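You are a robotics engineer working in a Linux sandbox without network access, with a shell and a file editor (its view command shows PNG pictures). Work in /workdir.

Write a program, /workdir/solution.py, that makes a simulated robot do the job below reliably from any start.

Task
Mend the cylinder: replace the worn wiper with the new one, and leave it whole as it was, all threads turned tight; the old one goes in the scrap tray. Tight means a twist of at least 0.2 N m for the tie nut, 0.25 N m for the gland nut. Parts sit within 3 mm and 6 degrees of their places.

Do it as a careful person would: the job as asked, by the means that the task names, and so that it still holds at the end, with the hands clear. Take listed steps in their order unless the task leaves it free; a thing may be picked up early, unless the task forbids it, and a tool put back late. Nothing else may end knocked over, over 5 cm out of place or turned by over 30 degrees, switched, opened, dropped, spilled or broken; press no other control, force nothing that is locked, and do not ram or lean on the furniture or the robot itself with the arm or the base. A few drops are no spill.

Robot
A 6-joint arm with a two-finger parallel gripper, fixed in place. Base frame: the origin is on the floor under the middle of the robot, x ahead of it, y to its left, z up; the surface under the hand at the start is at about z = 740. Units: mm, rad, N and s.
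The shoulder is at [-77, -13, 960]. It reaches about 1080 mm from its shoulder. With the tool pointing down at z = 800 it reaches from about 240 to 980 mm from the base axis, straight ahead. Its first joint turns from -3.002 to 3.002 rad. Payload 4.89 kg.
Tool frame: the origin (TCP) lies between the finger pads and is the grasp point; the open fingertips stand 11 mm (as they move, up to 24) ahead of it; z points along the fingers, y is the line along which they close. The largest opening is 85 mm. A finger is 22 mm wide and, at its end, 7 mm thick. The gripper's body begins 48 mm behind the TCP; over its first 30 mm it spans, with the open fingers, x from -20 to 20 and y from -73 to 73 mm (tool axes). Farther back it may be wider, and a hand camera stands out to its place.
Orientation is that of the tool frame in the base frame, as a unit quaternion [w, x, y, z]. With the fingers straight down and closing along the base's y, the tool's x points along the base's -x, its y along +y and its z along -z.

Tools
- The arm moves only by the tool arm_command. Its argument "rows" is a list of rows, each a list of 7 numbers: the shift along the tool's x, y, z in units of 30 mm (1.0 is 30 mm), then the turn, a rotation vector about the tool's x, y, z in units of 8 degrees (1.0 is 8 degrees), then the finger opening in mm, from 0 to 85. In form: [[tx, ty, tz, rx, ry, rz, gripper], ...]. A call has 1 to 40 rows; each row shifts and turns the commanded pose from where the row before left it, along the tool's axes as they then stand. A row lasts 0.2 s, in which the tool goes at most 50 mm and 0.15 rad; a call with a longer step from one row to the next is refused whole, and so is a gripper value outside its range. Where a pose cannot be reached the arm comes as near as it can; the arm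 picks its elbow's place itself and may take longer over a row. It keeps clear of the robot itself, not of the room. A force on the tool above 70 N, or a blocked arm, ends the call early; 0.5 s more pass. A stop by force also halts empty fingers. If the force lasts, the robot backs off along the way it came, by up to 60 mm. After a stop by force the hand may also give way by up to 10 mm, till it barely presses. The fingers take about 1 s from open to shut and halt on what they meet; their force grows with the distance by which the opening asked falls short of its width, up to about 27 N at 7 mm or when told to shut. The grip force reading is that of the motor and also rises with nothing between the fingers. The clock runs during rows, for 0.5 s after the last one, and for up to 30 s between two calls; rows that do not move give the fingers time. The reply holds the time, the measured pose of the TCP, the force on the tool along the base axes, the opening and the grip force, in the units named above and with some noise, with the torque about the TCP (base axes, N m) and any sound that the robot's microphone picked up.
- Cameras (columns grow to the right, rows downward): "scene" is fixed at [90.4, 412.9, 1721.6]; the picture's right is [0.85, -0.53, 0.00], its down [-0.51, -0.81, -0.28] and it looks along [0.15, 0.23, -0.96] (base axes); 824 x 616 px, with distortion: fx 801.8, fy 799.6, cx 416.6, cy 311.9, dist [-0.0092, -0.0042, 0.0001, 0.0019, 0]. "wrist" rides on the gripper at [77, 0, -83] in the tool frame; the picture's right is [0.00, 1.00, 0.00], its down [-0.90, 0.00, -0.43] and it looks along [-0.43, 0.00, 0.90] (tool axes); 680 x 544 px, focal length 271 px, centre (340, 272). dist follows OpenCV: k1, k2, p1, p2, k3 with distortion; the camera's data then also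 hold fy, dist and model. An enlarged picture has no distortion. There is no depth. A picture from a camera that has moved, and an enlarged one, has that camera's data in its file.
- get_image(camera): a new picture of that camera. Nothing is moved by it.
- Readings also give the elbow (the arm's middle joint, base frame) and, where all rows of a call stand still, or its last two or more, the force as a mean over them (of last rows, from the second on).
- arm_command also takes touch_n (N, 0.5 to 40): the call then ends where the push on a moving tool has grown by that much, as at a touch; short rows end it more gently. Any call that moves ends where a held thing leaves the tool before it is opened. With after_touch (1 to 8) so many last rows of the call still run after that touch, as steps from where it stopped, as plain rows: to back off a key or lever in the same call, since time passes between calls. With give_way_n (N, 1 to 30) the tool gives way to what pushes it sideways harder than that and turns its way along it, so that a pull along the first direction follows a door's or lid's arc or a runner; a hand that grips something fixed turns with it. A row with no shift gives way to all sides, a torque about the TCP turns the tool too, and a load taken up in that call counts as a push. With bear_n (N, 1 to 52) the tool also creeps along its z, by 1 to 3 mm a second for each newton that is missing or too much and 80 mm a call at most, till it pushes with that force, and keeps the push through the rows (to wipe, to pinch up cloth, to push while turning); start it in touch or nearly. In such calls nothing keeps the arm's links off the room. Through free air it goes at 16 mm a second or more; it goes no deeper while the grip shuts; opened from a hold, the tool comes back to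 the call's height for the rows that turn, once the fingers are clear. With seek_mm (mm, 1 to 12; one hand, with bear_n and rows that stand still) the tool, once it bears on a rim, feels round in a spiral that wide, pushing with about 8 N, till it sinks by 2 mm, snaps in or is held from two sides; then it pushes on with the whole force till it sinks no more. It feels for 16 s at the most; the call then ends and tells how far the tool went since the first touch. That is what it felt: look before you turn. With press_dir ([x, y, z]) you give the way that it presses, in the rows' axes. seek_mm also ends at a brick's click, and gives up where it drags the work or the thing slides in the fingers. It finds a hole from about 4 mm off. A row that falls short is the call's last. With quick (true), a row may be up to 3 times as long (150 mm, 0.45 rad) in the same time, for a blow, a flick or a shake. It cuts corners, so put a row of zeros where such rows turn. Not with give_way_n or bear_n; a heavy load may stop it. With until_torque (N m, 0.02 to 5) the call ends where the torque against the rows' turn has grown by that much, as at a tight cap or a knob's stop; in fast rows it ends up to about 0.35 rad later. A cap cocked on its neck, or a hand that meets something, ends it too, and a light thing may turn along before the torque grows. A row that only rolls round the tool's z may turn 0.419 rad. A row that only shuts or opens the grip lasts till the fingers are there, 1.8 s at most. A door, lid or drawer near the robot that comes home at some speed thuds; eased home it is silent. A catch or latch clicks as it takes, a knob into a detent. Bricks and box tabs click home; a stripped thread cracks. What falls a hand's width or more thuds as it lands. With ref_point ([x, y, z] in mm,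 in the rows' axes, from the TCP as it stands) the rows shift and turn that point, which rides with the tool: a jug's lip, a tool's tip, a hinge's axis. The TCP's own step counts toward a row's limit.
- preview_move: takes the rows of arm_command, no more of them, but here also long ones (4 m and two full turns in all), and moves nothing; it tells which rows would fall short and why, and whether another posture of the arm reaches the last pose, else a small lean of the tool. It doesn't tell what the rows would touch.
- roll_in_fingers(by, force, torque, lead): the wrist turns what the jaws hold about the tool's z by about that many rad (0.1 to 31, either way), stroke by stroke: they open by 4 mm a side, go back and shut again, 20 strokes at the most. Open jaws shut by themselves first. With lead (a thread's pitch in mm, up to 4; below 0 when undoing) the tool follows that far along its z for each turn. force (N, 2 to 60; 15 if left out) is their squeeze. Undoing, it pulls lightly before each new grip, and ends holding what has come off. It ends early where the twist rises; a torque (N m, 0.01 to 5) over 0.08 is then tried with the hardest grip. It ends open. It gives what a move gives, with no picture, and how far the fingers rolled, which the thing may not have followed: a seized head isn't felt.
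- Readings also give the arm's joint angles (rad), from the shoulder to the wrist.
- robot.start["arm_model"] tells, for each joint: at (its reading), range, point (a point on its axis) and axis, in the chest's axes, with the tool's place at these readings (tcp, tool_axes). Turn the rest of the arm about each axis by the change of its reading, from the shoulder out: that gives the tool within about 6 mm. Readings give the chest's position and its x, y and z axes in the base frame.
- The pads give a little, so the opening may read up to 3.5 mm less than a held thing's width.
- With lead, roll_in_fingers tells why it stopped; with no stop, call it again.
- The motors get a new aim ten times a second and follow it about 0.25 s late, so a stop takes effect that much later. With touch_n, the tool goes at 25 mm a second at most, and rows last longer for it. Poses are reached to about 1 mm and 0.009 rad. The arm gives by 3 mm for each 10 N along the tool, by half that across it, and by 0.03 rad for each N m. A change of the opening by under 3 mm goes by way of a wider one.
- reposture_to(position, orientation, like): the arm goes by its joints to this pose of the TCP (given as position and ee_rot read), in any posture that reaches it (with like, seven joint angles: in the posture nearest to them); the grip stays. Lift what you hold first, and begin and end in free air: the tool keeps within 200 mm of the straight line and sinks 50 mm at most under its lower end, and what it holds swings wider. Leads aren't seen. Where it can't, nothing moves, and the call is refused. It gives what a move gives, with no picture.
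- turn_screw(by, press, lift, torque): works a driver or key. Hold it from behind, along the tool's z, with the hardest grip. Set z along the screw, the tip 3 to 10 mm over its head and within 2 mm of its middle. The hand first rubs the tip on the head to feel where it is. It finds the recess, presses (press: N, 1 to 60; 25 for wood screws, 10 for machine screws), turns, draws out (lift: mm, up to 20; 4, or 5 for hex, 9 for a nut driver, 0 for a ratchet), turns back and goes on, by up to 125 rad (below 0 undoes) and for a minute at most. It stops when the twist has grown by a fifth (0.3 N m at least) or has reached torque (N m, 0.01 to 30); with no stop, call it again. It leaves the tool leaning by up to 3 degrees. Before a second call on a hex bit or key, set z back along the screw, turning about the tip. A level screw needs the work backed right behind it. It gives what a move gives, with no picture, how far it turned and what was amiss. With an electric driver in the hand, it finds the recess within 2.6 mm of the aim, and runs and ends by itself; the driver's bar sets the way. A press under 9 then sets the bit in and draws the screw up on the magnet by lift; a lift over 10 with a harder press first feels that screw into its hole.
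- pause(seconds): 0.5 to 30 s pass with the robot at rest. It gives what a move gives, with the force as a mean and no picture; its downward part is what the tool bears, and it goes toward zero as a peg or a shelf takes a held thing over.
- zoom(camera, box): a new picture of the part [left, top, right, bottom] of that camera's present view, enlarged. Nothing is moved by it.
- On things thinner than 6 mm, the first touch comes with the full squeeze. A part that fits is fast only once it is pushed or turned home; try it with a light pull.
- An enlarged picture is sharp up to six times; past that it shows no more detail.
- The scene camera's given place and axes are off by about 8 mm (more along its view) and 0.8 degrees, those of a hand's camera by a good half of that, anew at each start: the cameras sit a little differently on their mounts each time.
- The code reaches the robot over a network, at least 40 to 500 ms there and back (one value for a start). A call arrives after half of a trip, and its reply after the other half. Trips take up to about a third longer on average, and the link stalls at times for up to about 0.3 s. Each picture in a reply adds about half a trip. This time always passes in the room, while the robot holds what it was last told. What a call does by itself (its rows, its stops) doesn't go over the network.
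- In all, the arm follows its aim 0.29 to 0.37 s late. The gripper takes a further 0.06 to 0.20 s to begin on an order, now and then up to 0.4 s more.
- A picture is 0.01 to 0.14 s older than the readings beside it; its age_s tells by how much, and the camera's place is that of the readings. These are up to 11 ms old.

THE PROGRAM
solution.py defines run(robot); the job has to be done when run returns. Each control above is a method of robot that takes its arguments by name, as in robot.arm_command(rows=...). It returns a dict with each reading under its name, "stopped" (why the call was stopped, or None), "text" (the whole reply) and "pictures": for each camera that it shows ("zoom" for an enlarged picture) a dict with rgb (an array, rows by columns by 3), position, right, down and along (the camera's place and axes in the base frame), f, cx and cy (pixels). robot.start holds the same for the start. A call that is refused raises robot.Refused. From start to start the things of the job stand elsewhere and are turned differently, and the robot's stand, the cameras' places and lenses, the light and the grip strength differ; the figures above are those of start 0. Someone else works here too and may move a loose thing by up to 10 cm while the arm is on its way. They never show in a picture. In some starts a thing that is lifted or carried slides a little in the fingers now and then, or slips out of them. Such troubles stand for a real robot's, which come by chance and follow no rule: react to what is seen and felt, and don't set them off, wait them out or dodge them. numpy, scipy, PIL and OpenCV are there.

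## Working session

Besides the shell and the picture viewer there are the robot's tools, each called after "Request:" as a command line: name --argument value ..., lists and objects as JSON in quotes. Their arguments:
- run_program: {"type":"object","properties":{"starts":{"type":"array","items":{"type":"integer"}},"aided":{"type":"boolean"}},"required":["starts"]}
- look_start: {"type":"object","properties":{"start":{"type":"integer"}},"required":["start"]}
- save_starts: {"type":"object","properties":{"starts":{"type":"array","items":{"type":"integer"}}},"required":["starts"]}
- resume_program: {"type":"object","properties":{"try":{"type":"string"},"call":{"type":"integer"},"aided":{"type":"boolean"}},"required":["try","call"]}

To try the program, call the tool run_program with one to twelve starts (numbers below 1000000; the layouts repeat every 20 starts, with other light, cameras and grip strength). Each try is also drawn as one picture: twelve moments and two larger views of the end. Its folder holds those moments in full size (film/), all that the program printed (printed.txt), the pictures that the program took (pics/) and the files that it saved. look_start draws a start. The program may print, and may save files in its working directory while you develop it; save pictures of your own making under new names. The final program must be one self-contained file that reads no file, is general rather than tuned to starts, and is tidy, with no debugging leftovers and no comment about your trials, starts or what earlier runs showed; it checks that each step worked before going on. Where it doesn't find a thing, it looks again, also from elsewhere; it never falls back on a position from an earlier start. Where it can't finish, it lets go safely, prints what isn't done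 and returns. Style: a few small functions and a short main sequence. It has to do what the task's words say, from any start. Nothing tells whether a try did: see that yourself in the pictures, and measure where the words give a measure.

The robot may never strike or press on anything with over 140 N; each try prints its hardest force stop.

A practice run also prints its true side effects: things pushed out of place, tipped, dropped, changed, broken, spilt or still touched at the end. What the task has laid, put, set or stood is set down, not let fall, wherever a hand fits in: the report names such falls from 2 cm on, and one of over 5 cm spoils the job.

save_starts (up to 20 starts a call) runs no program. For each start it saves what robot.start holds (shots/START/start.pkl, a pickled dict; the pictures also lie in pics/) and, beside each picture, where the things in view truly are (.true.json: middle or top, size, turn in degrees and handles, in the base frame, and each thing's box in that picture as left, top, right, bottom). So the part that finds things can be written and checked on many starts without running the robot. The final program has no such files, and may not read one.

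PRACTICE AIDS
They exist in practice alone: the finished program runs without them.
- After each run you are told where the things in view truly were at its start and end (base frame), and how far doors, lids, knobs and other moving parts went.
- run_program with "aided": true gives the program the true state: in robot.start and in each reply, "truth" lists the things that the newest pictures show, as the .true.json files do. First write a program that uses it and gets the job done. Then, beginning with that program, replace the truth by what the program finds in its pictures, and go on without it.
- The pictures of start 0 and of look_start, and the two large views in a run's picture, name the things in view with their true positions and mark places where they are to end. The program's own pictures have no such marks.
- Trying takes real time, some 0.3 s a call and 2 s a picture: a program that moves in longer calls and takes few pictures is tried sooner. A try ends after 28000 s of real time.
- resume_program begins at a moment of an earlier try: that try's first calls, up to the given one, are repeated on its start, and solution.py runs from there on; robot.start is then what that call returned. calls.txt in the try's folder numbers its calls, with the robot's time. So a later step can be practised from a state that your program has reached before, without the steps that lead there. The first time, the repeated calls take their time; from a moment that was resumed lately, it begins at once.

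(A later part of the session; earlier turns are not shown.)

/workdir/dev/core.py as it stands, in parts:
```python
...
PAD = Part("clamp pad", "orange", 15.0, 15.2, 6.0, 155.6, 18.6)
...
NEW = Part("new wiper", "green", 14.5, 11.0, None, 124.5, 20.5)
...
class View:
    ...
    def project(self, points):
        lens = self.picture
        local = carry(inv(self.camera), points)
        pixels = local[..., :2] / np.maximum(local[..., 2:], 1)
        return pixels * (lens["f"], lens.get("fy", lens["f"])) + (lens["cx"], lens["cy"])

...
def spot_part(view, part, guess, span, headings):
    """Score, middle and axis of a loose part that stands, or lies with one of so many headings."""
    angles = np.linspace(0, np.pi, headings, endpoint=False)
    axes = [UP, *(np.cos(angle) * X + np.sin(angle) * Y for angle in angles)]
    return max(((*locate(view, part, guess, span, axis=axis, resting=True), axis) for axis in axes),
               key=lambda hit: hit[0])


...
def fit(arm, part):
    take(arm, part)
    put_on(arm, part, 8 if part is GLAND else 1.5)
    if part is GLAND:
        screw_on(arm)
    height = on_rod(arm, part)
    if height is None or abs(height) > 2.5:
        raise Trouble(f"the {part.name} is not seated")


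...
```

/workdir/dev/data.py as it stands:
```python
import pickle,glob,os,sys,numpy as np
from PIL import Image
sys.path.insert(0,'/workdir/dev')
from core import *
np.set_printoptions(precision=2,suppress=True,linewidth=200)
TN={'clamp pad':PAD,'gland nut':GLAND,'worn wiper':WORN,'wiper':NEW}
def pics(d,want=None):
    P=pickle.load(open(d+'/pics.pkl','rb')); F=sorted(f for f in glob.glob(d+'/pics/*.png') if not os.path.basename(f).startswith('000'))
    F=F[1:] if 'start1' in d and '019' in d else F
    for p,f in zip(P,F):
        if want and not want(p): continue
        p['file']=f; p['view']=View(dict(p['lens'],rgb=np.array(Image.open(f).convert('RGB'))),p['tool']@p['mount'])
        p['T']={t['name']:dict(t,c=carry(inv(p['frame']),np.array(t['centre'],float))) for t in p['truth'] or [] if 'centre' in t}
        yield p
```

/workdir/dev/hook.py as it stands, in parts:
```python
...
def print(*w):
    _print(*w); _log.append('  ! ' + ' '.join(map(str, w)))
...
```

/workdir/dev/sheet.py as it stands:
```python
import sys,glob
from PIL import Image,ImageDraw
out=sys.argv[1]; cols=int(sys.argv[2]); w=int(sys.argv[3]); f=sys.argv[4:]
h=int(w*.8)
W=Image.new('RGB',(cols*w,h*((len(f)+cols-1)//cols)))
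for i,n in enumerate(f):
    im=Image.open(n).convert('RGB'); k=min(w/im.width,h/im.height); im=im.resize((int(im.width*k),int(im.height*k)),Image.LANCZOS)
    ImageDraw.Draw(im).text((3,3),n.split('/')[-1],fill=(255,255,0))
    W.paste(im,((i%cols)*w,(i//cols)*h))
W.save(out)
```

Request:
resume_program --try "020_start10" --call 323 --aided true

```text
start 10: the program ran to its end; ended at 618 s after 88 calls; force stops 0; side effects: none; picture: runs/022_start10/film.png
truly, at the start (base frame, mm): cylinder barrel middle [707.0, 241.0, 793.0], turned -45.0 degrees; piston rod middle [707.0, 241.0, 835.0], turned -45.0 degrees; cylinder head middle [719.0, 229.0, 834.0], turned -45.0 degrees; wiper middle [829.0, 109.0, 745.0], turned 167.0 degrees; tie nut middle [652.0, 241.0, 844.0], turned -45.0 degrees; tie nut middle [707.0, 296.0, 844.0], turned -45.0 degrees; tie nut middle [707.0, 185.0, 844.0], turned -45.0 degrees; tie nut middle [762.0, 241.0, 844.0], turned -45.0 degrees; port cap middle [653.0, 294.0, 776.0], turned -45.0 degrees; port cap middle [761.0, 187.0, 847.0], turned -45.0 degrees; gland nut middle [707.0, 241.0, 859.0], turned -45.0 degrees; clamp pad middle [707.0, 241.0, 896.0], turned -45.0 degrees; scrap top [652.0, 118.0, 744.0], turned -77.0 degrees
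truly, at the end (base frame, mm): piston rod middle [707.0, 241.0, 835.0], turned -45.0 degrees; cylinder head middle [719.0, 229.0, 834.0], turned -45.0 degrees; tie nut middle [652.0, 241.0, 844.0], turned -62.0 degrees; tie nut middle [707.0, 296.0, 844.0], turned -58.0 degrees; tie nut middle [707.0, 185.0, 844.0], turned -43.0 degrees; tie nut middle [762.0, 241.0, 844.0], turned -69.0 degrees; port cap middle [653.0, 294.0, 776.0], turned -45.0 degrees; port cap middle [761.0, 187.0, 847.0], turned -45.0 degrees; gland nut middle [707.0, 241.0, 859.0], turned 51.0 degrees; clamp pad middle [559.0, 202.0, 748.0], turned -39.0 degrees; worn wiper middle [653.0, 119.0, 749.0], turned -53.0 degrees; scrap top [652.0, 118.0, 744.0], turned -77.0 degrees; scrap tray middle [652.0, 118.0, 754.0], turned -77.0 degrees; leaflet middle [806.0, 448.0, 873.0], turned -34.0 degrees
gland [(19.0, 859.0)]
[(19.0, 859.0)]
-0.02 -0.24 46.2 [(19.0, 859.0)]
-0.05 -0.20 45.4 [(19.0, 859.0)]
-0.09 -0.12 45.4 [(19.0, 859.0)]
-0.11 -0.37 45.3 [(20.0, 859.0)]
-0.14 -0.32 45.3 [(21.0, 859.0)]
-0.17 -0.26 45.3 [(23.0, 859.0)]
-0.20 -0.26 45.3 [(25.0, 859.0)]
-0.24 -0.20 45.3 [(26.0, 859.0)]
-0.27 -0.16 45.3 [(28.0, 859.0)]
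-0.30 -0.18 45.3 [(30.0, 859.0)]
-0.33 -0.12 45.3 [(32.0, 859.0)]
-0.35 -0.13 45.3 [(33.0, 859.0)]
-0.39 -0.10 45.3 [(35.0, 859.0)]
-0.42 -0.08 45.3 [(37.0, 859.0)]
-0.45 -0.08 45.3 [(38.0, 859.0)]
-0.48 -0.07 45.3 [(40.0, 859.0)]
-0.51 -0.06 45.3 [(42.0, 859.0)]
-0.54 -0.07 45.3 [(44.0, 859.0)]
-0.57 -0.07 45.3 [(46.0, 859.0)]
-0.60 -0.03 45.3 [(47.0, 859.0)]
-0.63 -0.05 45.3 [(49.0, 859.0)]
-0.67 -0.05 45.3 [(51.0, 859.0)]
[-0.02, 0.0, 0.06, 0.1, -0.02, -0.21, -0.29, -0.32, -0.34, -0.29, -0.24, -0.22, -0.21, -0.16, -0.13, -0.13, -0.15, -0.08, -0.1, -0.05, -0.07, -0.04]
clock 617.8 calls 87
```

```bash
cd /workdir; python3 - <<'E'
s=open('dev/core.py').read()
s=s.replace('''    if height is None or abs(height) > 2.5:
''','''    if height is None or abs(height) > (4.5 if part is NEW else 2.5):   # a wiper's play looks like height
''')
open('dev/core.py','w').write(s)
E
cat dev/core.py dev/hook.py > solution.py; python3 -c "import runpy; runpy.run_path('solution.py')"
```

```text
(no output)
```

Request:
run_program --starts '[21,22,23,24,26,27,31,32,34,37,38,39]' --aided true

```text
start 21: the program ran to its end; ended at 766 s after 418 calls; force stops 0; side effects: none; picture: runs/023_start21/film.png
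truly, at the start (base frame, mm): cylinder barrel middle [672.0, 417.0, 793.0], turned -45.0 degrees; piston rod middle [672.0, 417.0, 835.0], turned -45.0 degrees; cylinder head middle [684.0, 405.0, 834.0], turned -45.0 degrees; wiper middle [810.0, 272.0, 745.0], turned 29.0 degrees; tie nut middle [617.0, 417.0, 844.0], turned -45.0 degrees; tie nut middle [672.0, 472.0, 844.0], turned -45.0 degrees; tie nut middle [672.0, 362.0, 844.0], turned -45.0 degrees; tie nut middle [727.0, 417.0, 844.0], turned -45.0 degrees; port cap middle [618.0, 471.0, 776.0], turned -45.0 degrees; port cap middle [725.0, 364.0, 847.0], turned -45.0 degrees; gland nut middle [672.0, 417.0, 859.0], turned -45.0 degrees; clamp pad middle [672.0, 417.0, 896.0], turned -45.0 degrees; scrap top [636.0, 217.0, 744.0], turned 25.0 degrees
truly, at the end (base frame, mm): cylinder head middle [684.0, 405.0, 834.0], turned -45.0 degrees; tie nut middle [617.0, 417.0, 844.0], turned -62.0 degrees; tie nut middle [672.0, 472.0, 844.0], turned -62.0 degrees; tie nut middle [672.0, 362.0, 844.0], turned -66.0 degrees; tie nut middle [727.0, 417.0, 844.0], turned -67.0 degrees; port cap middle [618.0, 471.0, 776.0], turned -45.0 degrees; port cap middle [725.0, 364.0, 847.0], turned -45.0 degrees; gland nut middle [672.0, 417.0, 859.0], turned -2.0 degrees; clamp pad middle [671.0, 417.0, 896.0], turned -48.0 degrees; worn wiper middle [634.0, 217.0, 749.0], turned 18.0 degrees; scrap top [636.0, 217.0, 744.0], turned 25.0 degrees; scrap tray middle [636.0, 217.0, 754.0], turned 25.0 degrees; leaflet middle [850.0, 548.0, 873.0], turned -52.0 degrees
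The cylinder is mended.
clock 765.8 calls 418

start 22: the program ran to its end; ended at 664 s after 399 calls; force stops 0; side effects: none; picture: runs/023_start22/film.png
truly, at the start (base frame, mm): cylinder barrel middle [742.0, 346.0, 793.0], turned -45.0 degrees; piston rod middle [742.0, 346.0, 835.0], turned -45.0 degrees; cylinder head middle [754.0, 334.0, 834.0], turned -45.0 degrees; wiper middle [696.0, 149.0, 745.0], turned -157.0 degrees; tie nut middle [687.0, 346.0, 844.0], turned -45.0 degrees; tie nut middle [742.0, 402.0, 844.0], turned -45.0 degrees; tie nut middle [742.0, 291.0, 844.0], turned -45.0 degrees; tie nut middle [798.0, 346.0, 844.0], turned -45.0 degrees; port cap middle [689.0, 400.0, 776.0], turned -45.0 degrees; port cap middle [796.0, 293.0, 847.0], turned -45.0 degrees; gland nut middle [742.0, 346.0, 859.0], turned -45.0 degrees; clamp pad middle [742.0, 346.0, 896.0], turned -45.0 degrees; scrap top [892.0, 132.0, 744.0], turned 82.0 degrees
truly, at the end (base frame, mm): cylinder barrel middle [742.0, 346.0, 793.0], turned -45.0 degrees; piston rod middle [743.0, 347.0, 835.0], turned -45.0 degrees; cylinder head middle [754.0, 334.0, 834.0], turned -45.0 degrees; tie nut middle [687.0, 346.0, 844.0], turned -59.0 degrees; tie nut middle [742.0, 402.0, 844.0], turned -55.0 degrees; tie nut middle [742.0, 291.0, 844.0], turned -69.0 degrees; tie nut middle [798.0, 346.0, 844.0], turned -66.0 degrees; port cap middle [689.0, 400.0, 776.0], turned -45.0 degrees; port cap middle [796.0, 293.0, 847.0], turned -45.0 degrees; gland nut middle [742.0, 346.0, 859.0], turned 9.0 degrees; clamp pad middle [743.0, 347.0, 896.0], turned -46.0 degrees; worn wiper middle [889.0, 133.0, 749.0], turned -91.0 degrees; scrap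 top [892.0, 132.0, 744.0], turned 82.0 degrees; leaflet middle [870.0, 525.0, 873.0], turned -34.0 degrees; scrap tray middle [892.0, 132.0, 754.0], turned 82.0 degrees
The cylinder is mended.
clock 663.6 calls 399

start 23: the program ran to its end; ended at 774 s after 375 calls; force stops 0; side effects: none; picture: runs/023_start23/film.png
truly, at the start (base frame, mm): cylinder barrel middle [778.0, 311.0, 793.0], turned -45.0 degrees; piston rod middle [778.0, 311.0, 835.0], turned -45.0 degrees; cylinder head middle [790.0, 299.0, 834.0], turned -45.0 degrees; wiper middle [623.0, 447.0, 745.0], turned 61.0 degrees; tie nut middle [723.0, 311.0, 844.0], turned -45.0 degrees; tie nut middle [778.0, 366.0, 844.0], turned -45.0 degrees; tie nut middle [778.0, 256.0, 844.0], turned -45.0 degrees; tie nut middle [833.0, 311.0, 844.0], turned -45.0 degrees; port cap middle [724.0, 365.0, 776.0], turned -45.0 degrees; port cap middle [832.0, 257.0, 847.0], turned -45.0 degrees; gland nut middle [778.0, 311.0, 859.0], turned -45.0 degrees; clamp pad middle [778.0, 311.0, 896.0], turned -45.0 degrees; scrap top [936.0, 231.0, 744.0], turned 155.0 degrees
truly, at the end (base frame, mm): cylinder head middle [790.0, 299.0, 834.0], turned -45.0 degrees; tie nut middle [723.0, 311.0, 844.0], turned -62.0 degrees; tie nut middle [778.0, 366.0, 844.0], turned -58.0 degrees; tie nut middle [778.0, 256.0, 844.0], turned -69.0 degrees; tie nut middle [833.0, 311.0, 844.0], turned -65.0 degrees; port cap middle [724.0, 365.0, 776.0], turned -45.0 degrees; port cap middle [832.0, 257.0, 847.0], turned -45.0 degrees; gland nut middle [778.0, 311.0, 859.0], turned 15.0 degrees; clamp pad middle [778.0, 311.0, 896.0], turned -45.0 degrees; worn wiper middle [934.0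, 229.0, 749.0], turned -33.0 degrees; scrap top [936.0, 231.0, 744.0], turned 155.0 degrees; scrap tray middle [936.0, 231.0, 754.0], turned 155.0 degrees; leaflet middle [867.0, 564.0, 873.0], turned -43.0 degrees
The cylinder is mended.
clock 773.3 calls 375

start 24: the program ran to its end; ended at 822 s after 395 calls; force stops 0; side effects: none; picture: runs/023_start24/film.png
truly, at the start (base frame, mm): cylinder barrel middle [707.0, 382.0, 793.0], turned -45.0 degrees; piston rod middle [707.0, 382.0, 835.0], turned -45.0 degrees; cylinder head middle [719.0, 370.0, 834.0], turned -45.0 degrees; wiper middle [773.0, 495.0, 745.0], turned 159.0 degrees; tie nut middle [652.0, 382.0, 844.0], turned -45.0 degrees; tie nut middle [707.0, 437.0, 844.0], turned -45.0 degrees; tie nut middle [707.0, 327.0, 844.0], turned -45.0 degrees; tie nut middle [762.0, 382.0, 844.0], turned -45.0 degrees; port cap middle [653.0, 436.0, 776.0], turned -45.0 degrees; port cap middle [761.0, 328.0, 847.0], turned -45.0 degrees; gland nut middle [707.0, 382.0, 859.0], turned -45.0 degrees; clamp pad middle [707.0, 382.0, 896.0], turned -45.0 degrees; scrap top [587.0, 308.0, 744.0], turned -56.0 degrees; scrap tray middle [587.0, 308.0, 754.0], turned -56.0 degrees
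truly, at the end (base frame, mm): piston rod middle [707.0, 382.0, 835.0], turned -45.0 degrees; cylinder head middle [719.0, 370.0, 834.0], turned -45.0 degrees; tie nut middle [652.0, 382.0, 844.0], turned -62.0 degrees; tie nut middle [707.0, 437.0, 844.0], turned -58.0 degrees; tie nut middle [707.0, 327.0, 844.0], turned -69.0 degrees; tie nut middle [762.0, 382.0, 844.0], turned -66.0 degrees; port cap middle [653.0, 436.0, 776.0], turned -45.0 degrees; port cap middle [761.0, 328.0, 847.0], turned -45.0 degrees; gland nut middle [707.0, 382.0, 859.0], turned 4.0 degrees; clamp pad middle [707.0, 382.0, 896.0], turned -44.0 degrees; worn wiper middle [586.0, 307.0, 749.0], turned -48.0 degrees; scrap top [587.0, 308.0, 744.0], turned -56.0 degrees; scrap tray middle [587.0, 308.0, 754.0], turned -56.0 degrees; leaflet middle [875.0, 588.0, 873.0], turned -45.0 degrees
The cylinder is mended.
clock 821.5 calls 395

start 26: the program ran to its end; ended at 711 s after 387 calls; force stops 0; side effects: none; picture: runs/023_start26/film.png
truly, at the start (base frame, mm): cylinder barrel middle [820.0, -130.0, 793.0], turned -90.0 degrees; piston rod middle [820.0, -130.0, 835.0], turned -90.0 degrees; cylinder head middle [820.0, -147.0, 834.0], turned -90.0 degrees; wiper middle [657.0, -179.0, 745.0], turned -134.0 degrees; tie nut middle [781.0, -91.0, 844.0], turned -90.0 degrees; tie nut middle [859.0, -91.0, 844.0], turned -90.0 degrees; tie nut middle [781.0, -169.0, 844.0], turned -90.0 degrees; tie nut middle [859.0, -169.0, 844.0], turned -90.0 degrees; port cap middle [820.0, -54.0, 776.0], turned -90.0 degrees; port cap middle [820.0, -206.0, 847.0], turned -90.0 degrees; gland nut middle [820.0, -130.0, 859.0], turned -90.0 degrees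; clamp pad middle [820.0, -130.0, 896.0], turned -90.0 degrees; scrap top [851.0, -310.0, 744.0], turned 37.0 degrees
truly, at the end (base frame, mm): piston rod middle [820.0, -130.0, 835.0], turned -90.0 degrees; cylinder head middle [820.0, -147.0, 834.0], turned -90.0 degrees; tie nut middle [781.0, -91.0, 844.0], turned -107.0 degrees; tie nut middle [859.0, -91.0, 844.0], turned -107.0 degrees; tie nut middle [781.0, -169.0, 844.0], turned -114.0 degrees; tie nut middle [859.0, -169.0, 844.0], turned -111.0 degrees; port cap middle [820.0, -54.0, 776.0], turned -90.0 degrees; port cap middle [820.0, -206.0, 847.0], turned -90.0 degrees; gland nut middle [820.0, -130.0, 859.0], turned -45.0 degrees; clamp pad middle [820.0, -130.0, 896.0], turned -90.0 degrees; worn wiper middle [849.0, -308.0, 749.0], turned -133.0 degrees; scrap top [851.0, -310.0, 744.0], turned 37.0 degrees; scrap tray middle [851.0, -310.0, 754.0], turned 37.0 degrees; leaflet middle [1065.0, -140.0, 873.0], turned -95.0 degrees
The cylinder is mended.
clock 710.4 calls 387

start 27: the program ran to its end; ended at 660 s after 397 calls; force stops 0; side effects: none; picture: runs/023_start27/film.png
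truly, at the start (base frame, mm): cylinder barrel middle [636.0, 382.0, 793.0], turned -45.0 degrees; piston rod middle [636.0, 382.0, 835.0], turned -45.0 degrees; cylinder head middle [648.0, 370.0, 834.0], turned -45.0 degrees; wiper middle [488.0, 363.0, 745.0], turned 67.0 degrees; tie nut middle [581.0, 382.0, 844.0], turned -45.0 degrees; tie nut middle [636.0, 437.0, 844.0], turned -45.0 degrees; tie nut middle [636.0, 327.0, 844.0], turned -45.0 degrees; tie nut middle [691.0, 382.0, 844.0], turned -45.0 degrees; port cap middle [583.0, 436.0, 776.0], turned -45.0 degrees; port cap middle [690.0, 328.0, 847.0], turned -45.0 degrees; gland nut middle [636.0, 382.0, 859.0], turned -45.0 degrees; clamp pad middle [636.0, 382.0, 896.0], turned -45.0 degrees; scrap top [577.0, 239.0, 744.0], turned -22.0 degrees; scrap tray middle [577.0, 239.0, 754.0], turned -22.0 degrees
truly, at the end (base frame, mm): piston rod middle [636.0, 382.0, 835.0], turned -45.0 degrees; cylinder head middle [648.0, 370.0, 834.0], turned -45.0 degrees; tie nut middle [581.0, 382.0, 844.0], turned -62.0 degrees; tie nut middle [636.0, 437.0, 844.0], turned -62.0 degrees; tie nut middle [636.0, 327.0, 844.0], turned -69.0 degrees; tie nut middle [691.0, 382.0, 844.0], turned -69.0 degrees; port cap middle [583.0, 436.0, 776.0], turned -45.0 degrees; port cap middle [690.0, 328.0, 847.0], turned -45.0 degrees; gland nut middle [636.0, 382.0, 859.0], turned -6.0 degrees; clamp pad middle [636.0, 382.0, 896.0], turned -34.0 degrees; worn wiper middle [576.0, 239.0, 749.0], turned -10.0 degrees; scrap top [577.0, 239.0, 744.0], turned -22.0 degrees; scrap tray middle [577.0, 239.0, 754.0], turned -22.0 degrees; leaflet middle [861.0, 490.0, 873.0], turned -39.0 degrees
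Mishap: the fingers did not shut on the new wiper.
The cylinder is mended.
clock 660.1 calls 397

start 31: the program ran to its end; ended at 716 s after 394 calls; force stops 0; side effects: none; picture: runs/023_start31/film.png
truly, at the start (base frame, mm): cylinder barrel middle [672.0, 417.0, 793.0], turned -45.0 degrees; piston rod middle [672.0, 417.0, 835.0], turned -45.0 degrees; cylinder head middle [684.0, 405.0, 834.0], turned -45.0 degrees; wiper middle [583.0, 521.0, 745.0], turned -157.0 degrees; tie nut middle [617.0, 417.0, 844.0], turned -45.0 degrees; tie nut middle [672.0, 472.0, 844.0], turned -45.0 degrees; tie nut middle [672.0, 362.0, 844.0], turned -45.0 degrees; tie nut middle [727.0, 417.0, 844.0], turned -45.0 degrees; port cap middle [618.0, 471.0, 776.0], turned -45.0 degrees; port cap middle [725.0, 363.0, 847.0], turned -45.0 degrees; gland nut middle [672.0, 417.0, 859.0], turned -45.0 degrees; clamp pad middle [672.0, 417.0, 896.0], turned -45.0 degrees; scrap top [672.0, 246.0, 744.0], turned -171.0 degrees
truly, at the end (base frame, mm): cylinder head middle [684.0, 405.0, 834.0], turned -45.0 degrees; tie nut middle [617.0, 417.0, 844.0], turned -66.0 degrees; tie nut middle [672.0, 472.0, 844.0], turned -59.0 degrees; tie nut middle [672.0, 362.0, 844.0], turned -65.0 degrees; tie nut middle [727.0, 417.0, 844.0], turned -66.0 degrees; port cap middle [618.0, 471.0, 776.0], turned -45.0 degrees; port cap middle [725.0, 363.0, 847.0], turned -45.0 degrees; gland nut middle [672.0, 417.0, 859.0], turned 0.0 degrees; clamp pad middle [672.0, 417.0, 896.0], turned -88.0 degrees; worn wiper middle [672.0, 246.0, 749.0], turned 1.0 degrees; scrap top [672.0, 246.0, 744.0], turned -171.0 degrees; scrap tray middle [672.0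, 246.0, 754.0], turned -171.0 degrees; leaflet middle [851.0, 560.0, 873.0], turned -53.0 degrees
The cylinder is mended.
clock 716.3 calls 394

start 32: the program ran to its end; ended at 759 s after 391 calls; force stops 0; side effects: none; picture: runs/023_start32/film.png
truly, at the start (base frame, mm): cylinder head middle [247.0, 670.0, 834.0], turned 0.0 degrees; wiper middle [309.0, 525.0, 745.0], turned 159.0 degrees; tie nut middle [191.0, 631.0, 844.0], turned 0.0 degrees; tie nut middle [191.0, 709.0, 844.0], turned 0.0 degrees; tie nut middle [269.0, 631.0, 844.0], turned 0.0 degrees; tie nut middle [269.0, 709.0, 844.0], turned 0.0 degrees; port cap middle [154.0, 670.0, 776.0], turned 0.0 degrees; port cap middle [306.0, 670.0, 847.0], turned 0.0 degrees; gland nut middle [230.0, 670.0, 859.0], turned 0.0 degrees; clamp pad middle [230.0, 670.0, 896.0], turned 0.0 degrees; scrap top [391.0, 715.0, 744.0], turned -83.0 degrees; scrap tray middle [391.0, 715.0, 754.0], turned -83.0 degrees
truly, at the end (base frame, mm): piston rod middle [230.0, 670.0, 835.0], turned 0.0 degrees; cylinder head middle [247.0, 670.0, 834.0], turned 0.0 degrees; tie nut middle [191.0, 631.0, 844.0], turned -20.0 degrees; tie nut middle [191.0, 709.0, 844.0], turned -10.0 degrees; tie nut middle [269.0, 631.0, 844.0], turned -24.0 degrees; tie nut middle [269.0, 709.0, 844.0], turned -21.0 degrees; port cap middle [154.0, 670.0, 776.0], turned 0.0 degrees; port cap middle [306.0, 670.0, 847.0], turned 0.0 degrees; gland nut middle [230.0, 670.0, 859.0], turned 47.0 degrees; clamp pad middle [230.0, 670.0, 896.0], turned 0.0 degrees; worn wiper middle [390.0, 714.0, 749.0], turned 92.0 degrees; scrap top [391.0, 715.0, 744.0], turned -83.0 degrees; scrap tray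 middle [391.0, 715.0, 754.0], turned -83.0 degrees; leaflet middle [299.0, 920.0, 873.0], turned -2.0 degrees
The cylinder is mended.
clock 758.4 calls 391

start 34: the program ran to its end; ended at 256 s after 133 calls; force stops 0; side effects: none; picture: runs/023_start34/film.png
truly, at the start (base frame, mm): cylinder head middle [754.0, 405.0, 834.0], turned -45.0 degrees; wiper middle [651.0, 278.0, 745.0], turned 174.0 degrees; tie nut middle [687.0, 417.0, 844.0], turned -45.0 degrees; tie nut middle [742.0, 472.0, 844.0], turned -45.0 degrees; tie nut middle [742.0, 362.0, 844.0], turned -45.0 degrees; tie nut middle [798.0, 417.0, 844.0], turned -45.0 degrees; port cap middle [689.0, 471.0, 776.0], turned -45.0 degrees; port cap middle [796.0, 364.0, 847.0], turned -45.0 degrees; gland nut middle [742.0, 417.0, 859.0], turned -45.0 degrees; clamp pad middle [742.0, 417.0, 896.0], turned -45.0 degrees; scrap top [887.0, 309.0, 744.0], turned -64.0 degrees
truly, at the end (base frame, mm): piston rod middle [742.0, 417.0, 835.0], turned -45.0 degrees; cylinder head middle [754.0, 405.0, 834.0], turned -45.0 degrees; wiper middle [651.0, 278.0, 745.0], turned 174.0 degrees; tie nut middle [687.0, 417.0, 844.0], turned -45.0 degrees; tie nut middle [742.0, 472.0, 844.0], turned -45.0 degrees; tie nut middle [742.0, 362.0, 844.0], turned -45.0 degrees; tie nut middle [798.0, 417.0, 844.0], turned -45.0 degrees; port cap middle [689.0, 471.0, 776.0], turned -45.0 degrees; port cap middle [796.0, 364.0, 847.0], turned -45.0 degrees; gland nut middle [742.0, 417.0, 859.0], turned -45.0 degrees; clamp pad middle [516.0, 184.0, 754.0], turned 26.0 degrees; worn wiper middle [742.0, 417.0, 864.0], turned -45.0 degrees; scrap top [887.0, 309.0, 744.0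], turned -64.0 degrees; scrap tray middle [887.0, 309.0, 754.0], turned -64.0 degrees; leaflet middle [798.0, 672.0, 873.0], turned -55.0 degrees
Mishap: the clamp pad left the fingers.
Mishap: the clamp pad is not to be seen.
Mishap: the clamp pad is not to be seen.
Mishap: the clamp pad is not to be seen.
Mishap: the clamp pad is not to be seen.
Mishap: the clamp pad is not to be seen.
Not done: take off the clamp pad, take off the gland nut, put the worn wiper in the scrap tray, tighten tie nut 1, tighten tie nut 2, tighten tie nut 3, tighten tie nut 4, fit the new wiper, screw on the gland nut, fit the clamp pad.
clock 255.7 calls 133

start 37: the program ran to its end; ended at 652 s after 386 calls; force stops 0; side effects: none; picture: runs/023_start37/film.png
truly, at the start (base frame, mm): cylinder barrel middle [230.0, 620.0, 793.0], turned 0.0 degrees; piston rod middle [230.0, 620.0, 835.0], turned 0.0 degrees; cylinder head middle [247.0, 620.0, 834.0], turned 0.0 degrees; wiper middle [370.0, 491.0, 745.0], turned -125.0 degrees; tie nut middle [191.0, 581.0, 844.0], turned 0.0 degrees; tie nut middle [191.0, 659.0, 844.0], turned 0.0 degrees; tie nut middle [269.0, 581.0, 844.0], turned 0.0 degrees; tie nut middle [269.0, 659.0, 844.0], turned 0.0 degrees; port cap middle [154.0, 620.0, 776.0], turned 0.0 degrees; port cap middle [306.0, 620.0, 847.0], turned 0.0 degrees; gland nut middle [230.0, 620.0, 859.0], turned 0.0 degrees; clamp pad middle [230.0, 620.0, 896.0], turned 0.0 degrees; scrap top [482.0, 581.0, 744.0], turned -133.0 degrees
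truly, at the end (base frame, mm): piston rod middle [230.0, 620.0, 835.0], turned 0.0 degrees; cylinder head middle [247.0, 620.0, 834.0], turned 0.0 degrees; tie nut middle [191.0, 581.0, 844.0], turned -20.0 degrees; tie nut middle [191.0, 659.0, 844.0], turned -17.0 degrees; tie nut middle [269.0, 581.0, 844.0], turned -21.0 degrees; tie nut middle [269.0, 659.0, 844.0], turned -25.0 degrees; port cap middle [154.0, 620.0, 776.0], turned 0.0 degrees; port cap middle [306.0, 620.0, 847.0], turned 0.0 degrees; gland nut middle [230.0, 620.0, 859.0], turned 55.0 degrees; clamp pad middle [230.0, 620.0, 896.0], turned -1.0 degrees; worn wiper middle [483.0, 580.0, 749.0], turned 40.0 degrees; scrap top [482.0, 581.0, 744.0], turned -133.0 degrees; leaflet middle [282.0, 813.0, 873.0], turned 8.0 degrees; scrap tray middle [482.0, 581.0, 754.0], turned -133.0 degrees
The cylinder is mended.
clock 651.5 calls 386

start 38: the program ran to its end; ended at 666 s after 394 calls; force stops 0; side effects: none; picture: runs/023_start38/film.png
truly, at the start (base frame, mm): cylinder barrel middle [707.0, 311.0, 793.0], turned -45.0 degrees; cylinder head middle [719.0, 299.0, 834.0], turned -45.0 degrees; wiper middle [880.0, 250.0, 745.0], turned 55.0 degrees; tie nut middle [652.0, 311.0, 844.0], turned -45.0 degrees; tie nut middle [707.0, 366.0, 844.0], turned -45.0 degrees; tie nut middle [707.0, 256.0, 844.0], turned -45.0 degrees; tie nut middle [762.0, 311.0, 844.0], turned -45.0 degrees; port cap middle [653.0, 365.0, 776.0], turned -45.0 degrees; port cap middle [761.0, 257.0, 847.0], turned -45.0 degrees; gland nut middle [707.0, 311.0, 859.0], turned -45.0 degrees; clamp pad middle [707.0, 311.0, 896.0], turned -45.0 degrees; scrap top [677.0, 105.0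, 744.0], turned 115.0 degrees; scrap tray middle [677.0, 105.0, 754.0], turned 115.0 degrees
truly, at the end (base frame, mm): piston rod middle [707.0, 311.0, 835.0], turned -46.0 degrees; cylinder head middle [719.0, 299.0, 834.0], turned -45.0 degrees; tie nut middle [652.0, 311.0, 844.0], turned -62.0 degrees; tie nut middle [707.0, 366.0, 844.0], turned -59.0 degrees; tie nut middle [707.0, 256.0, 844.0], turned -66.0 degrees; tie nut middle [762.0, 311.0, 844.0], turned -66.0 degrees; port cap middle [653.0, 365.0, 776.0], turned -45.0 degrees; port cap middle [761.0, 257.0, 847.0], turned -45.0 degrees; gland nut middle [707.0, 311.0, 859.0], turned 14.0 degrees; clamp pad middle [707.0, 311.0, 896.0], turned -31.0 degrees; worn wiper middle [676.0, 106.0, 749.0], turned -69.0 degrees; scrap top [677.0, 105.0, 744.0], turned 116.0 degrees; scrap tray middle [677.0, 105.0, 754.0], turned 116.0 degrees; leaflet middle [926.0, 453.0, 873.0], turned -47.0 degrees
The cylinder is mended.
clock 665.8 calls 394

start 39: the program ran to its end; ended at 643 s after 378 calls; force stops 0; side effects: none; picture: runs/023_start39/film.png
truly, at the start (base frame, mm): cylinder barrel middle [707.0, 311.0, 793.0], turned -45.0 degrees; piston rod middle [707.0, 311.0, 835.0], turned -45.0 degrees; cylinder head middle [719.0, 299.0, 834.0], turned -45.0 degrees; wiper middle [588.0, 277.0, 745.0], turned 94.0 degrees; tie nut middle [652.0, 311.0, 844.0], turned -45.0 degrees; tie nut middle [707.0, 366.0, 844.0], turned -45.0 degrees; tie nut middle [707.0, 256.0, 844.0], turned -45.0 degrees; tie nut middle [762.0, 311.0, 844.0], turned -45.0 degrees; port cap middle [653.0, 365.0, 776.0], turned -45.0 degrees; port cap middle [761.0, 257.0, 847.0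], turned -45.0 degrees; gland nut middle [707.0, 311.0, 859.0], turned -45.0 degrees; clamp pad middle [707.0, 311.0, 896.0], turned -45.0 degrees; scrap top [658.0, 134.0, 744.0], turned 54.0 degrees; scrap tray middle [658.0, 134.0, 754.0], turned 54.0 degrees
truly, at the end (base frame, mm): cylinder barrel middle [707.0, 311.0, 793.0], turned -45.0 degrees; piston rod middle [707.0, 311.0, 835.0], turned -45.0 degrees; cylinder head middle [719.0, 299.0, 834.0], turned -45.0 degrees; tie nut middle [652.0, 311.0, 844.0], turned -60.0 degrees; tie nut middle [707.0, 366.0, 844.0], turned -58.0 degrees; tie nut middle [707.0, 256.0, 844.0], turned -69.0 degrees; tie nut middle [762.0, 311.0, 844.0], turned -67.0 degrees; port cap middle [653.0, 365.0, 776.0], turned -45.0 degrees; port cap middle [761.0, 257.0, 847.0], turned -45.0 degrees; gland nut middle [707.0, 311.0, 859.0], turned 12.0 degrees; clamp pad middle [707.0, 311.0, 896.0], turned -45.0 degrees; worn wiper middle [657.0, 134.0, 749.0], turned -118.0 degrees; scrap top [658.0, 134.0, 744.0], turned 54.0 degrees; scrap tray middle [658.0, 134.0, 754.0], turned 54.0 degrees; leaflet middle [787.0, 548.0, 873.0], turned -48.0 degrees
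The cylinder is mended.
clock 642.8 calls 378
```

```bash
cd /workdir; grep -v "T tie" runs/023_start34/log.txt | sed -n 28,75p | cut -c1-190; ls runs/023_start34/pics | head -30; grep -n -B12 -A14 Mishap runs/023_start27/log.txt | cut -c1-170
```

```text
29 55 take>reach_for>settle p[ -1.   -0.2 214.3] t-0.00 z[ 1 -3] F[ 0.4 -0.4 -0.3] M[-0.01, -0.02, 0.01] w43.8/0  
30 56 take>reach_for>settle p[  0.4  -0.6 214.2] t-0.00 z[1 8] F[0.3 0.1 0.6] M[-0.02, -0.01, 0.0] w43.8/0  
31 57 take>reach_for>settle p[  0.6   0.9 214.2] t-0.00 z[ 0 -4] F[ 0.6  0.3 -0.4] M[-0.02, 0.01, -0.01] w43.8/0  
32 58 take>reach_for>settle p[ -0.9  -0.2 214. ] t-0.00 z[ 0 -4] F[-0.1 -0.8  0.1] M[0.0, -0.03, 0.0] w43.8/0  
33 60 take>reach_for>settle p[  0.7  -0.6 213.8] t0.01 z[-5  4] F[ 1.1 -0.3 -0.7] M[0.01, -0.02, -0.02] w43.8/0  
34 63 remove>take>reach_for p[  0.2   0.3 174.9] t-0.00 z[7 1] F[-0.4  0.1 -0.6] M[0.03, -0.01, -0.02] w43.8/0  
35 64 take>reach_for>settle p[ -0.3  -0.4 174. ] t0.01 z[-5  4] F[-0.1 -0.1  0.2] M[0.01, 0.0, -0.04] w43.8/0  
36 65 take>reach_for>settle p[ -0.5  -0.3 173.8] t-0.00 z[ 0 -4] F[ 0.2 -0.1 -0.8] M[0.01, -0.03, 0.03] w43.8/0  
37 67 take>reach_for>settle p[  0.2   0.3 175. ] t-0.00 z[ 0 -4] F[0.2 0.1 0. ] M[-0.01, -0.03, 0.0] w43.8/0  
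38 68 take>clasp>fingers p[  0.2   0.3 174.7] t-0.00 z[ 0 -4] F[-0.1  0.5  0.6] M[0.0, -0.03, -0.01] w29.9/32  
39 70 remove>take p[  1.9   0.1 198.2] t-0.00 z[3 7] F[ 0.1 -0.6 -1.2] M[0.0, -0.01, 0.0] w29.9/33  ['heard: pop']
40 72 park>hover>rise p[  1.2   0.7 214.1] t-0.00 z[-6  2] F[ 0.9  0.4 -0.5] M[-0.01, 0.0, 0.0] w29.9/33  
41 74 remove>park>hover p[  0.4 -89.5 231.1] t-0.00 z[ 0 -6] F[-1.1 -0.4  0.1] M[-0.04, 0.02, 0.04] w12.3/1  ['heard: thud']
  ! Mishap: the clamp pad left the fingers.
42 75 let_go>fingers p[  0.2 -89.4 231. ] t-0.00 z[ 0 -6] F[ 0.6 -0.1  0.9] M[0.0, 0.0, 0.01] w22.0/0  
43 77 take>on_rod>hover p[ -1.3  -0.7 215.9] t-0.00 z[2 4] F[0.4 0.3 0.1] M[0.0, -0.04, -0.01] w22.0/0  
44 78 take>on_rod>look p[ -1.4  -0.7 216.1] t-0.00 z[2 4] F[-1.1 -0.2 -0.5] M[0.04, -0.01, -0.03] w22.0/0  
  T clamp pad [   4.9 -325.    14.2] yaw 26.0 tilt 86 z [-6. 34.] 
  # on rod clamp pad 0.12628223 1.95
46 81 find_part>outlooks>hover p[  1.1 -20.6 323.9] t-0.00 z[2 4] F[-0.3  0.   0.4] M[0.02, -0.01, 0.0] w22.0/0  
47 82 find_part>outlooks>look p[  1.1 -20.5 323.7] t-0.00 z[2 4] F[-0.2 -0.8 -0.2] M[0.01, 0.02, -0.02] w22.0/0  
  # spot clamp pad 0.3538638 [99.2  32.45  7.6 ] [0. 0. 1.]
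49 87 find_part>outlooks>hover p[-190.9  -19.7  325.4] t0.01 z[-3 -3] F[-0.3  0.3 -0.4] M[0.02, 0.01, -0.02] w22.0/0  
50 88 find_part>outlooks>look p[-190.8  -19.7  325.3] t0.01 z[-5 -2] F[-0.3  0.   0.3] M[0.01, 0.02, -0.02] w22.0/0  
  # spot clamp pad 0.24146079 [-13.48 153.95  15.  ] [-0.71  0.71  0.  ]
52 94 find_part>outlooks>hover p[189.1 -19.8 327.3] t-0.00 z[ 7 -3] F[-0.5 -0.1 -0.9] M[0.02, -0.02, 0.0] w22.0/0  
53 96 find_part>outlooks>look p[189.  -19.7 327.3] t-0.00 z[ 7 -3] F[-0.1 -0.1 -0.6] M[0.01, 0.0, 0.0] w22.0/0  
  # spot clamp pad 0.22991388 [210.44 -12.7    7.6 ] [0. 0. 1.]
55 101 find_part>outlooks>hover p[  -0.4 -180.8  326.2] t-0.00 z[-3 -1] F[-0.4  0.5  0. ] M[0.07, 0.0, 0.0] w22.0/0  
56 102 find_part>outlooks>look p[  -0.3 -180.7  326.1] t-0.00 z[-5 -2] F[-0.5 -0.4 -0.6] M[0.0, 0.02, -0.02] w22.0/0  
  # spot clamp pad 0.3711629 [   3.92 -325.19    7.6 ] [0. 0. 1.]
58 107 find_part>outlooks>hover p[-10.7  47.8 325.7] t-0.00 z[3 3] F[0.7 0.3 0.1] M[-0.01, 0.05, -0.03] w22.0/0  
  # miss [-10.7 -52.2   0.7]
59 109 find_part>outlooks>look p[-10.6  47.7 325.9] t-0.00 z[3 3] F[ 0.1 -0.4  0.2] M[-0.01, 0.0, 0.01] w22.0/0  
  # spot clamp pad 0.29310045 [-35.77 128.9   15.  ] [1. 0. 0.]
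  ! Mishap: the clamp pad is not to be seen.
61 113 take>on_rod>hover p[  0.    1.5 214.5] t-0.00 z[-3 -1] F[-0.4 -0.1  0.2] M[0.0, -0.02, 0.01] w22.0/0  
62 114 take>on_rod>look p[ -0.1   1.5 214.4] t-0.00 z[-3 -1] F[ 0.4  0.8 -0.3] M[0.02, 0.0, -0.01] w22.0/0  
  # on rod clamp pad 0.1197068 2.55
64 116 find_part>outlooks>hover p[ -1.7 -22.4 325.5] t-0.00 z[0 0] F[ 0.1 -0.4 -0.2] M[0.0, -0.01, 0.01] w22.0/0  
65 118 find_part>outlooks>look p[ -1.7 -22.4 325.4] t-0.00 z[0 0] F[ 1.1 -0.4 -1. ] M[0.0, 0.01, -0.03] w22.0/0  
  # spot clamp pad 0.3581837 [99.91 32.    7.6 ] [0. 0. 1.]
67 122 find_part>outlooks>hover p[-187.9  -18.3  325. ] t-0.00 z[1 2] F[-0.6 -0.5 -1.1] M[0.0, -0.03, 0.01] w22.0/0  
68 124 find_part>outlooks>look p[-187.8  -18.3  324.9] t-0.00 z[0 0] F[-0.2 -0.2 -0.5] M[0.01, 0.02, -0.02] w22.0/0  
  # spot clamp pad 0.23435752 [-12.9  154.25  15.  ] [-0.71  0.71  0.  ]
70 130 find_part>outlooks>hover p[189.3 -21.7 326.1] t-0.00 z[0 0] F[ 1.1 -0.1  0.6] M[0.0, 0.01, 0.03] w22.0/0  
71 131 find_part>outlooks>look p[189.2 -21.7 326. ] t-0.00 z[0 0] F[-0.4  0.3  0.6] M[0.01, -0.02, -0.01] w22.0/0  
  # spot clamp pad 0.22158222 [210.66 -13.15   7.6 ] [0. 0. 1.]
000_scene.json
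000_scene.png
000_wrist.json
000_wrist.png
005_wrist.json
005_wrist.png
009_zoom.json
009_zoom.png
012_zoom.json
012_zoom.png
016_zoom.json
016_zoom.png
020_zoom.json
020_zoom.png
024_zoom.json
024_zoom.png
027_zoom.json
027_zoom.png
031_zoom.json
031_zoom.png
056_zoom.json
056_zoom.png
059_wrist.json
059_wrist.png
064_wrist.json
064_wrist.png
068_wrist.json
068_wrist.png
072_wrist.json
072_wrist.png
250-232 379 pick_up>find_part>hover p[ -92.7 -117.1  213.9] t0.01 z[2 4] F[ 0.6 -0.3 -0.2] M[-0.01, -0.01, 0.01] w36.6/0  
251-233 380 pick_up>find_part>look p[ -92.6 -117.   213.9] t0.01 z[0 4] F[-0.5 -0.9 -0.5] M[0.0, 0.01, 0.01] w36.6/0  
252-  # close 0.9355692 [ -92.1 -118.1    5.5] [0. 0. 1.]
253-235 382 pick_up>reach_for>hover p[ -92.7 -118.4  215.2] t-0.00 z[0 4] F[ 0.1  0.4 -0.2] M[-0.02, 0.0, 0.0] w36.6/0  
254-236 384 pick_up>reach_for>fingers p[ -92.7 -118.3  215.2] t-0.00 z[ 7 -3] F[-0.5 -0.4  0.2] M[0.02, -0.01, -0.03] w40.5/0  
255-237 386 pick_up>reach_for>settle p[ -92.6 -117.5   66.3] t-0.00 z[-8 -3] F[-0.7  0.4  0.9] M[-0.01, 0.0, 0.03] w39.9/0  
256-238 387 pick_up>reach_for>settle p[ -91.9 -118.4   66.3] t-0.00 z[0 4] F[ 0.2  0.4 -0.2] M[-0.01, -0.01, 0.01] w39.9/0  
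257-239 390 take>pick_up>reach_for p[ -92.1 -119.1   24.8] t-0.00 z[0 4] F[ 0.9  0.5 -0.6] M[-0.01, 0.01, 0.01] w39.9/0  
258-240 391 pick_up>reach_for>settle p[ -91.8 -117.8   26.3] t-0.00 z[ 7 -3] F[ 0.2 -0.1  0. ] M[0.03, 0.01, 0.02] w40.4/0  
259-241 392 pick_up>reach_for>settle p[ -91.5 -117.8   25.6] t0.01 z[-8 -3] F[ 0.1  0.5 -0.4] M[-0.03, 0.04, 0.01] w40.4/0  
260-242 393 pick_up>reach_for>settle p[ -92.5 -118.4   26.4] t-0.00 z[0 4] F[-0.1 -0.6 -0.6] M[0.02, 0.0, -0.02] w40.4/0  
261-243 395 pick_up>clasp>fingers p[ -92.5 -118.4   26.4] t-0.00 z[0 4] F[ 0.5 -1.9 -0.5] M[0.04, -0.01, 0.0] w0.1/32  
262:  ! Mishap: the fingers did not shut on the new wiper.
263-244 396 let_go>fingers p[ -92.5 -118.4   26.4] t-0.00 z[0 4] F[ 0.4 -0.1  0.4] M[0.0, 0.01, -0.02] w10.0/0  
264-245 400 let_go>rise p[ -92.6 -117.6  214.8] t-0.00 z[ 0 -4] F[ 0.7  0.8 -0.3] M[-0.01, 0.0, 0.0] w10.0/0  
265-246 402 take>on_rod>hover p[ -1.   -0.1 215.9] t-0.00 z[1 2] F[ 0.3 -0.6 -0.5] M[0.03, 0.02, -0.03] w10.0/0  
266-247 403 take>on_rod>look p[ -1.1  -0.1 216. ] t-0.00 z[1 2] F[ 0.3  0.  -0.1] M[0.02, 0.03, 0.0] w10.0/0  
267-  T wiper [-103.1 -178.6    5.9] yaw 62.0 tilt 0 z [ 0. 11.] 
268-  # on rod new wiper 0.003335448 8.55
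269-249 405 find_part>outlooks>hover p[  0.3 -20.4 325. ] t-0.00 z[1 2] F[-0.4 -0.8  0.1] M[-0.01, 0.01, 0.01] w10.0/0  
270-250 406 find_part>outlooks>look p[  0.2 -20.3 324.9] t-0.00 z[1 2] F[ 0.8 -0.2  0.1] M[0.02, 0.0, 0.02] w10.0/0  
271-  # spot new wiper 0.84106636 [-104.07 -179.32    5.5 ] [0. 0. 1.]
272-252 411 pick_up>find_part>hover p[-105.  -178.8  215. ] t-0.00 z[0 4] F[0.3 0.3 0.8] M[-0.02, 0.02, -0.03] w10.0/0  
273-253 412 pick_up>find_part>look p[-104.9 -178.7  214.9] t-0.00 z[1 2] F[-0.5  0.1 -0.5] M[0.02, 0.03, 0.03] w10.0/0  
274-  # close 0.93578076 [-103.02 -178.57    5.5 ] [0. 0. 1.]
275-255 413 pick_up>reach_for>hover p[-102.7 -178.1  214.9] t0.01 z[1 2] F[-0.1  0.2  0.5] M[-0.02, 0.01, 0.02] w10.0/0  
276-256 415 pick_up>reach_for>fingers p[-102.6 -177.9  214.9] t0.01 z[ 0 -4] F[0.4 0.2 0.4] M[0.01, -0.01, -0.02] w40.1/0  
```

View /workdir/runs/023_start34/film.png

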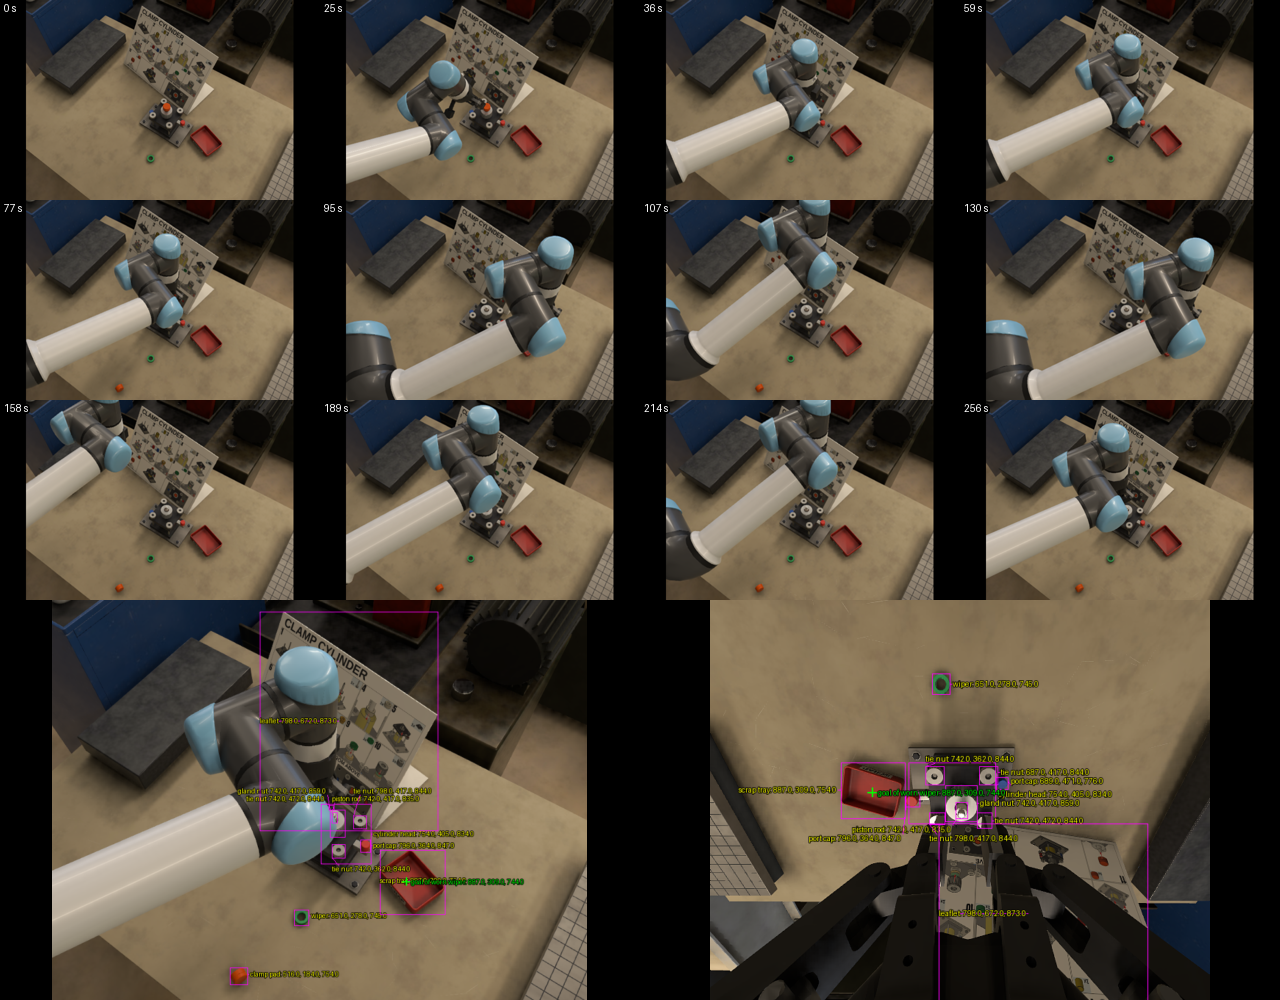

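```bash
cd /workdir/dev; cat > t14.py <<'E'
from data import *
P=list(pics('/workdir/runs/023_start34',lambda p:'outlooks' in p['who']))[:5]
c=np.array([4.9,-325,15.])
fs=[]
for p in P:
    v=p['view']; q=v.project(c); print(p['n'],q,spot_part(v,PAD,c,20,4),spot_part(v,PAD,c,20,16))
    if 0<q[0]<680 and 0<q[1]<544:
        x,y=q.astype(int); im=Image.fromarray(v.picture['rgb']).crop((x-40,y-32,x+40,y+32)).resize((680,544),Image.BICUBIC)
        sh=Image.fromarray((v.shades['orange']*127).astype(np.uint8)).crop((x-40,y-32,x+40,y+32)).resize((680,544),Image.NEAREST)
        for k,i in enumerate((im,sh)):
            f='/workdir/v/a%d_%d.png'%(p['n'],k); i.save(f); fs.append(f)
        print(v.picture['rgb'][y-8:y+9:2,x])
os.system('python3 sheet.py /workdir/v/s.png 4 400 '+' '.join(fs))
E
python3 t14.py
```

```text
48 [ 342.39 -135.18] (0, array([ -24.4, -354.3,    7.6]), array([0., 0., 1.])) (0, array([ -24.4, -354.3,    7.6]), array([0., 0., 1.]))
51 [ 137.03 -126.24] (0, array([ -24.4, -354.3,    7.6]), array([0., 0., 1.])) (0, array([ -24.4, -354.3,    7.6]), array([0., 0., 1.]))
54 [ 544.03 -131.87] (0, array([ -24.4, -354.3,    7.6]), array([0., 0., 1.])) (0, array([ -24.4, -354.3,    7.6]), array([0., 0., 1.]))
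57 [339.31  76.45] (np.float32(0.36800838), array([   2.45, -323.1 ,   15.  ]), array([-0.71,  0.71,  0.  ])) (np.float32(0.7972695), array([   5. , -324.3,   15. ]), array([-0.92,  0.38,  0.  ]))
[[145  53   4]
 [149  52   0]
 [151  50   0]
 [163  60   5]
 [170  66  11]
 [170  66  19]
 [182  84  45]
 [183  84  46]
 [171  67  19]]
60 [ 329.23 -259.58] (0, array([ -24.4, -354.3,    7.6]), array([0., 0., 1.])) (0, array([ -24.4, -354.3,    7.6]), array([0., 0., 1.]))
```

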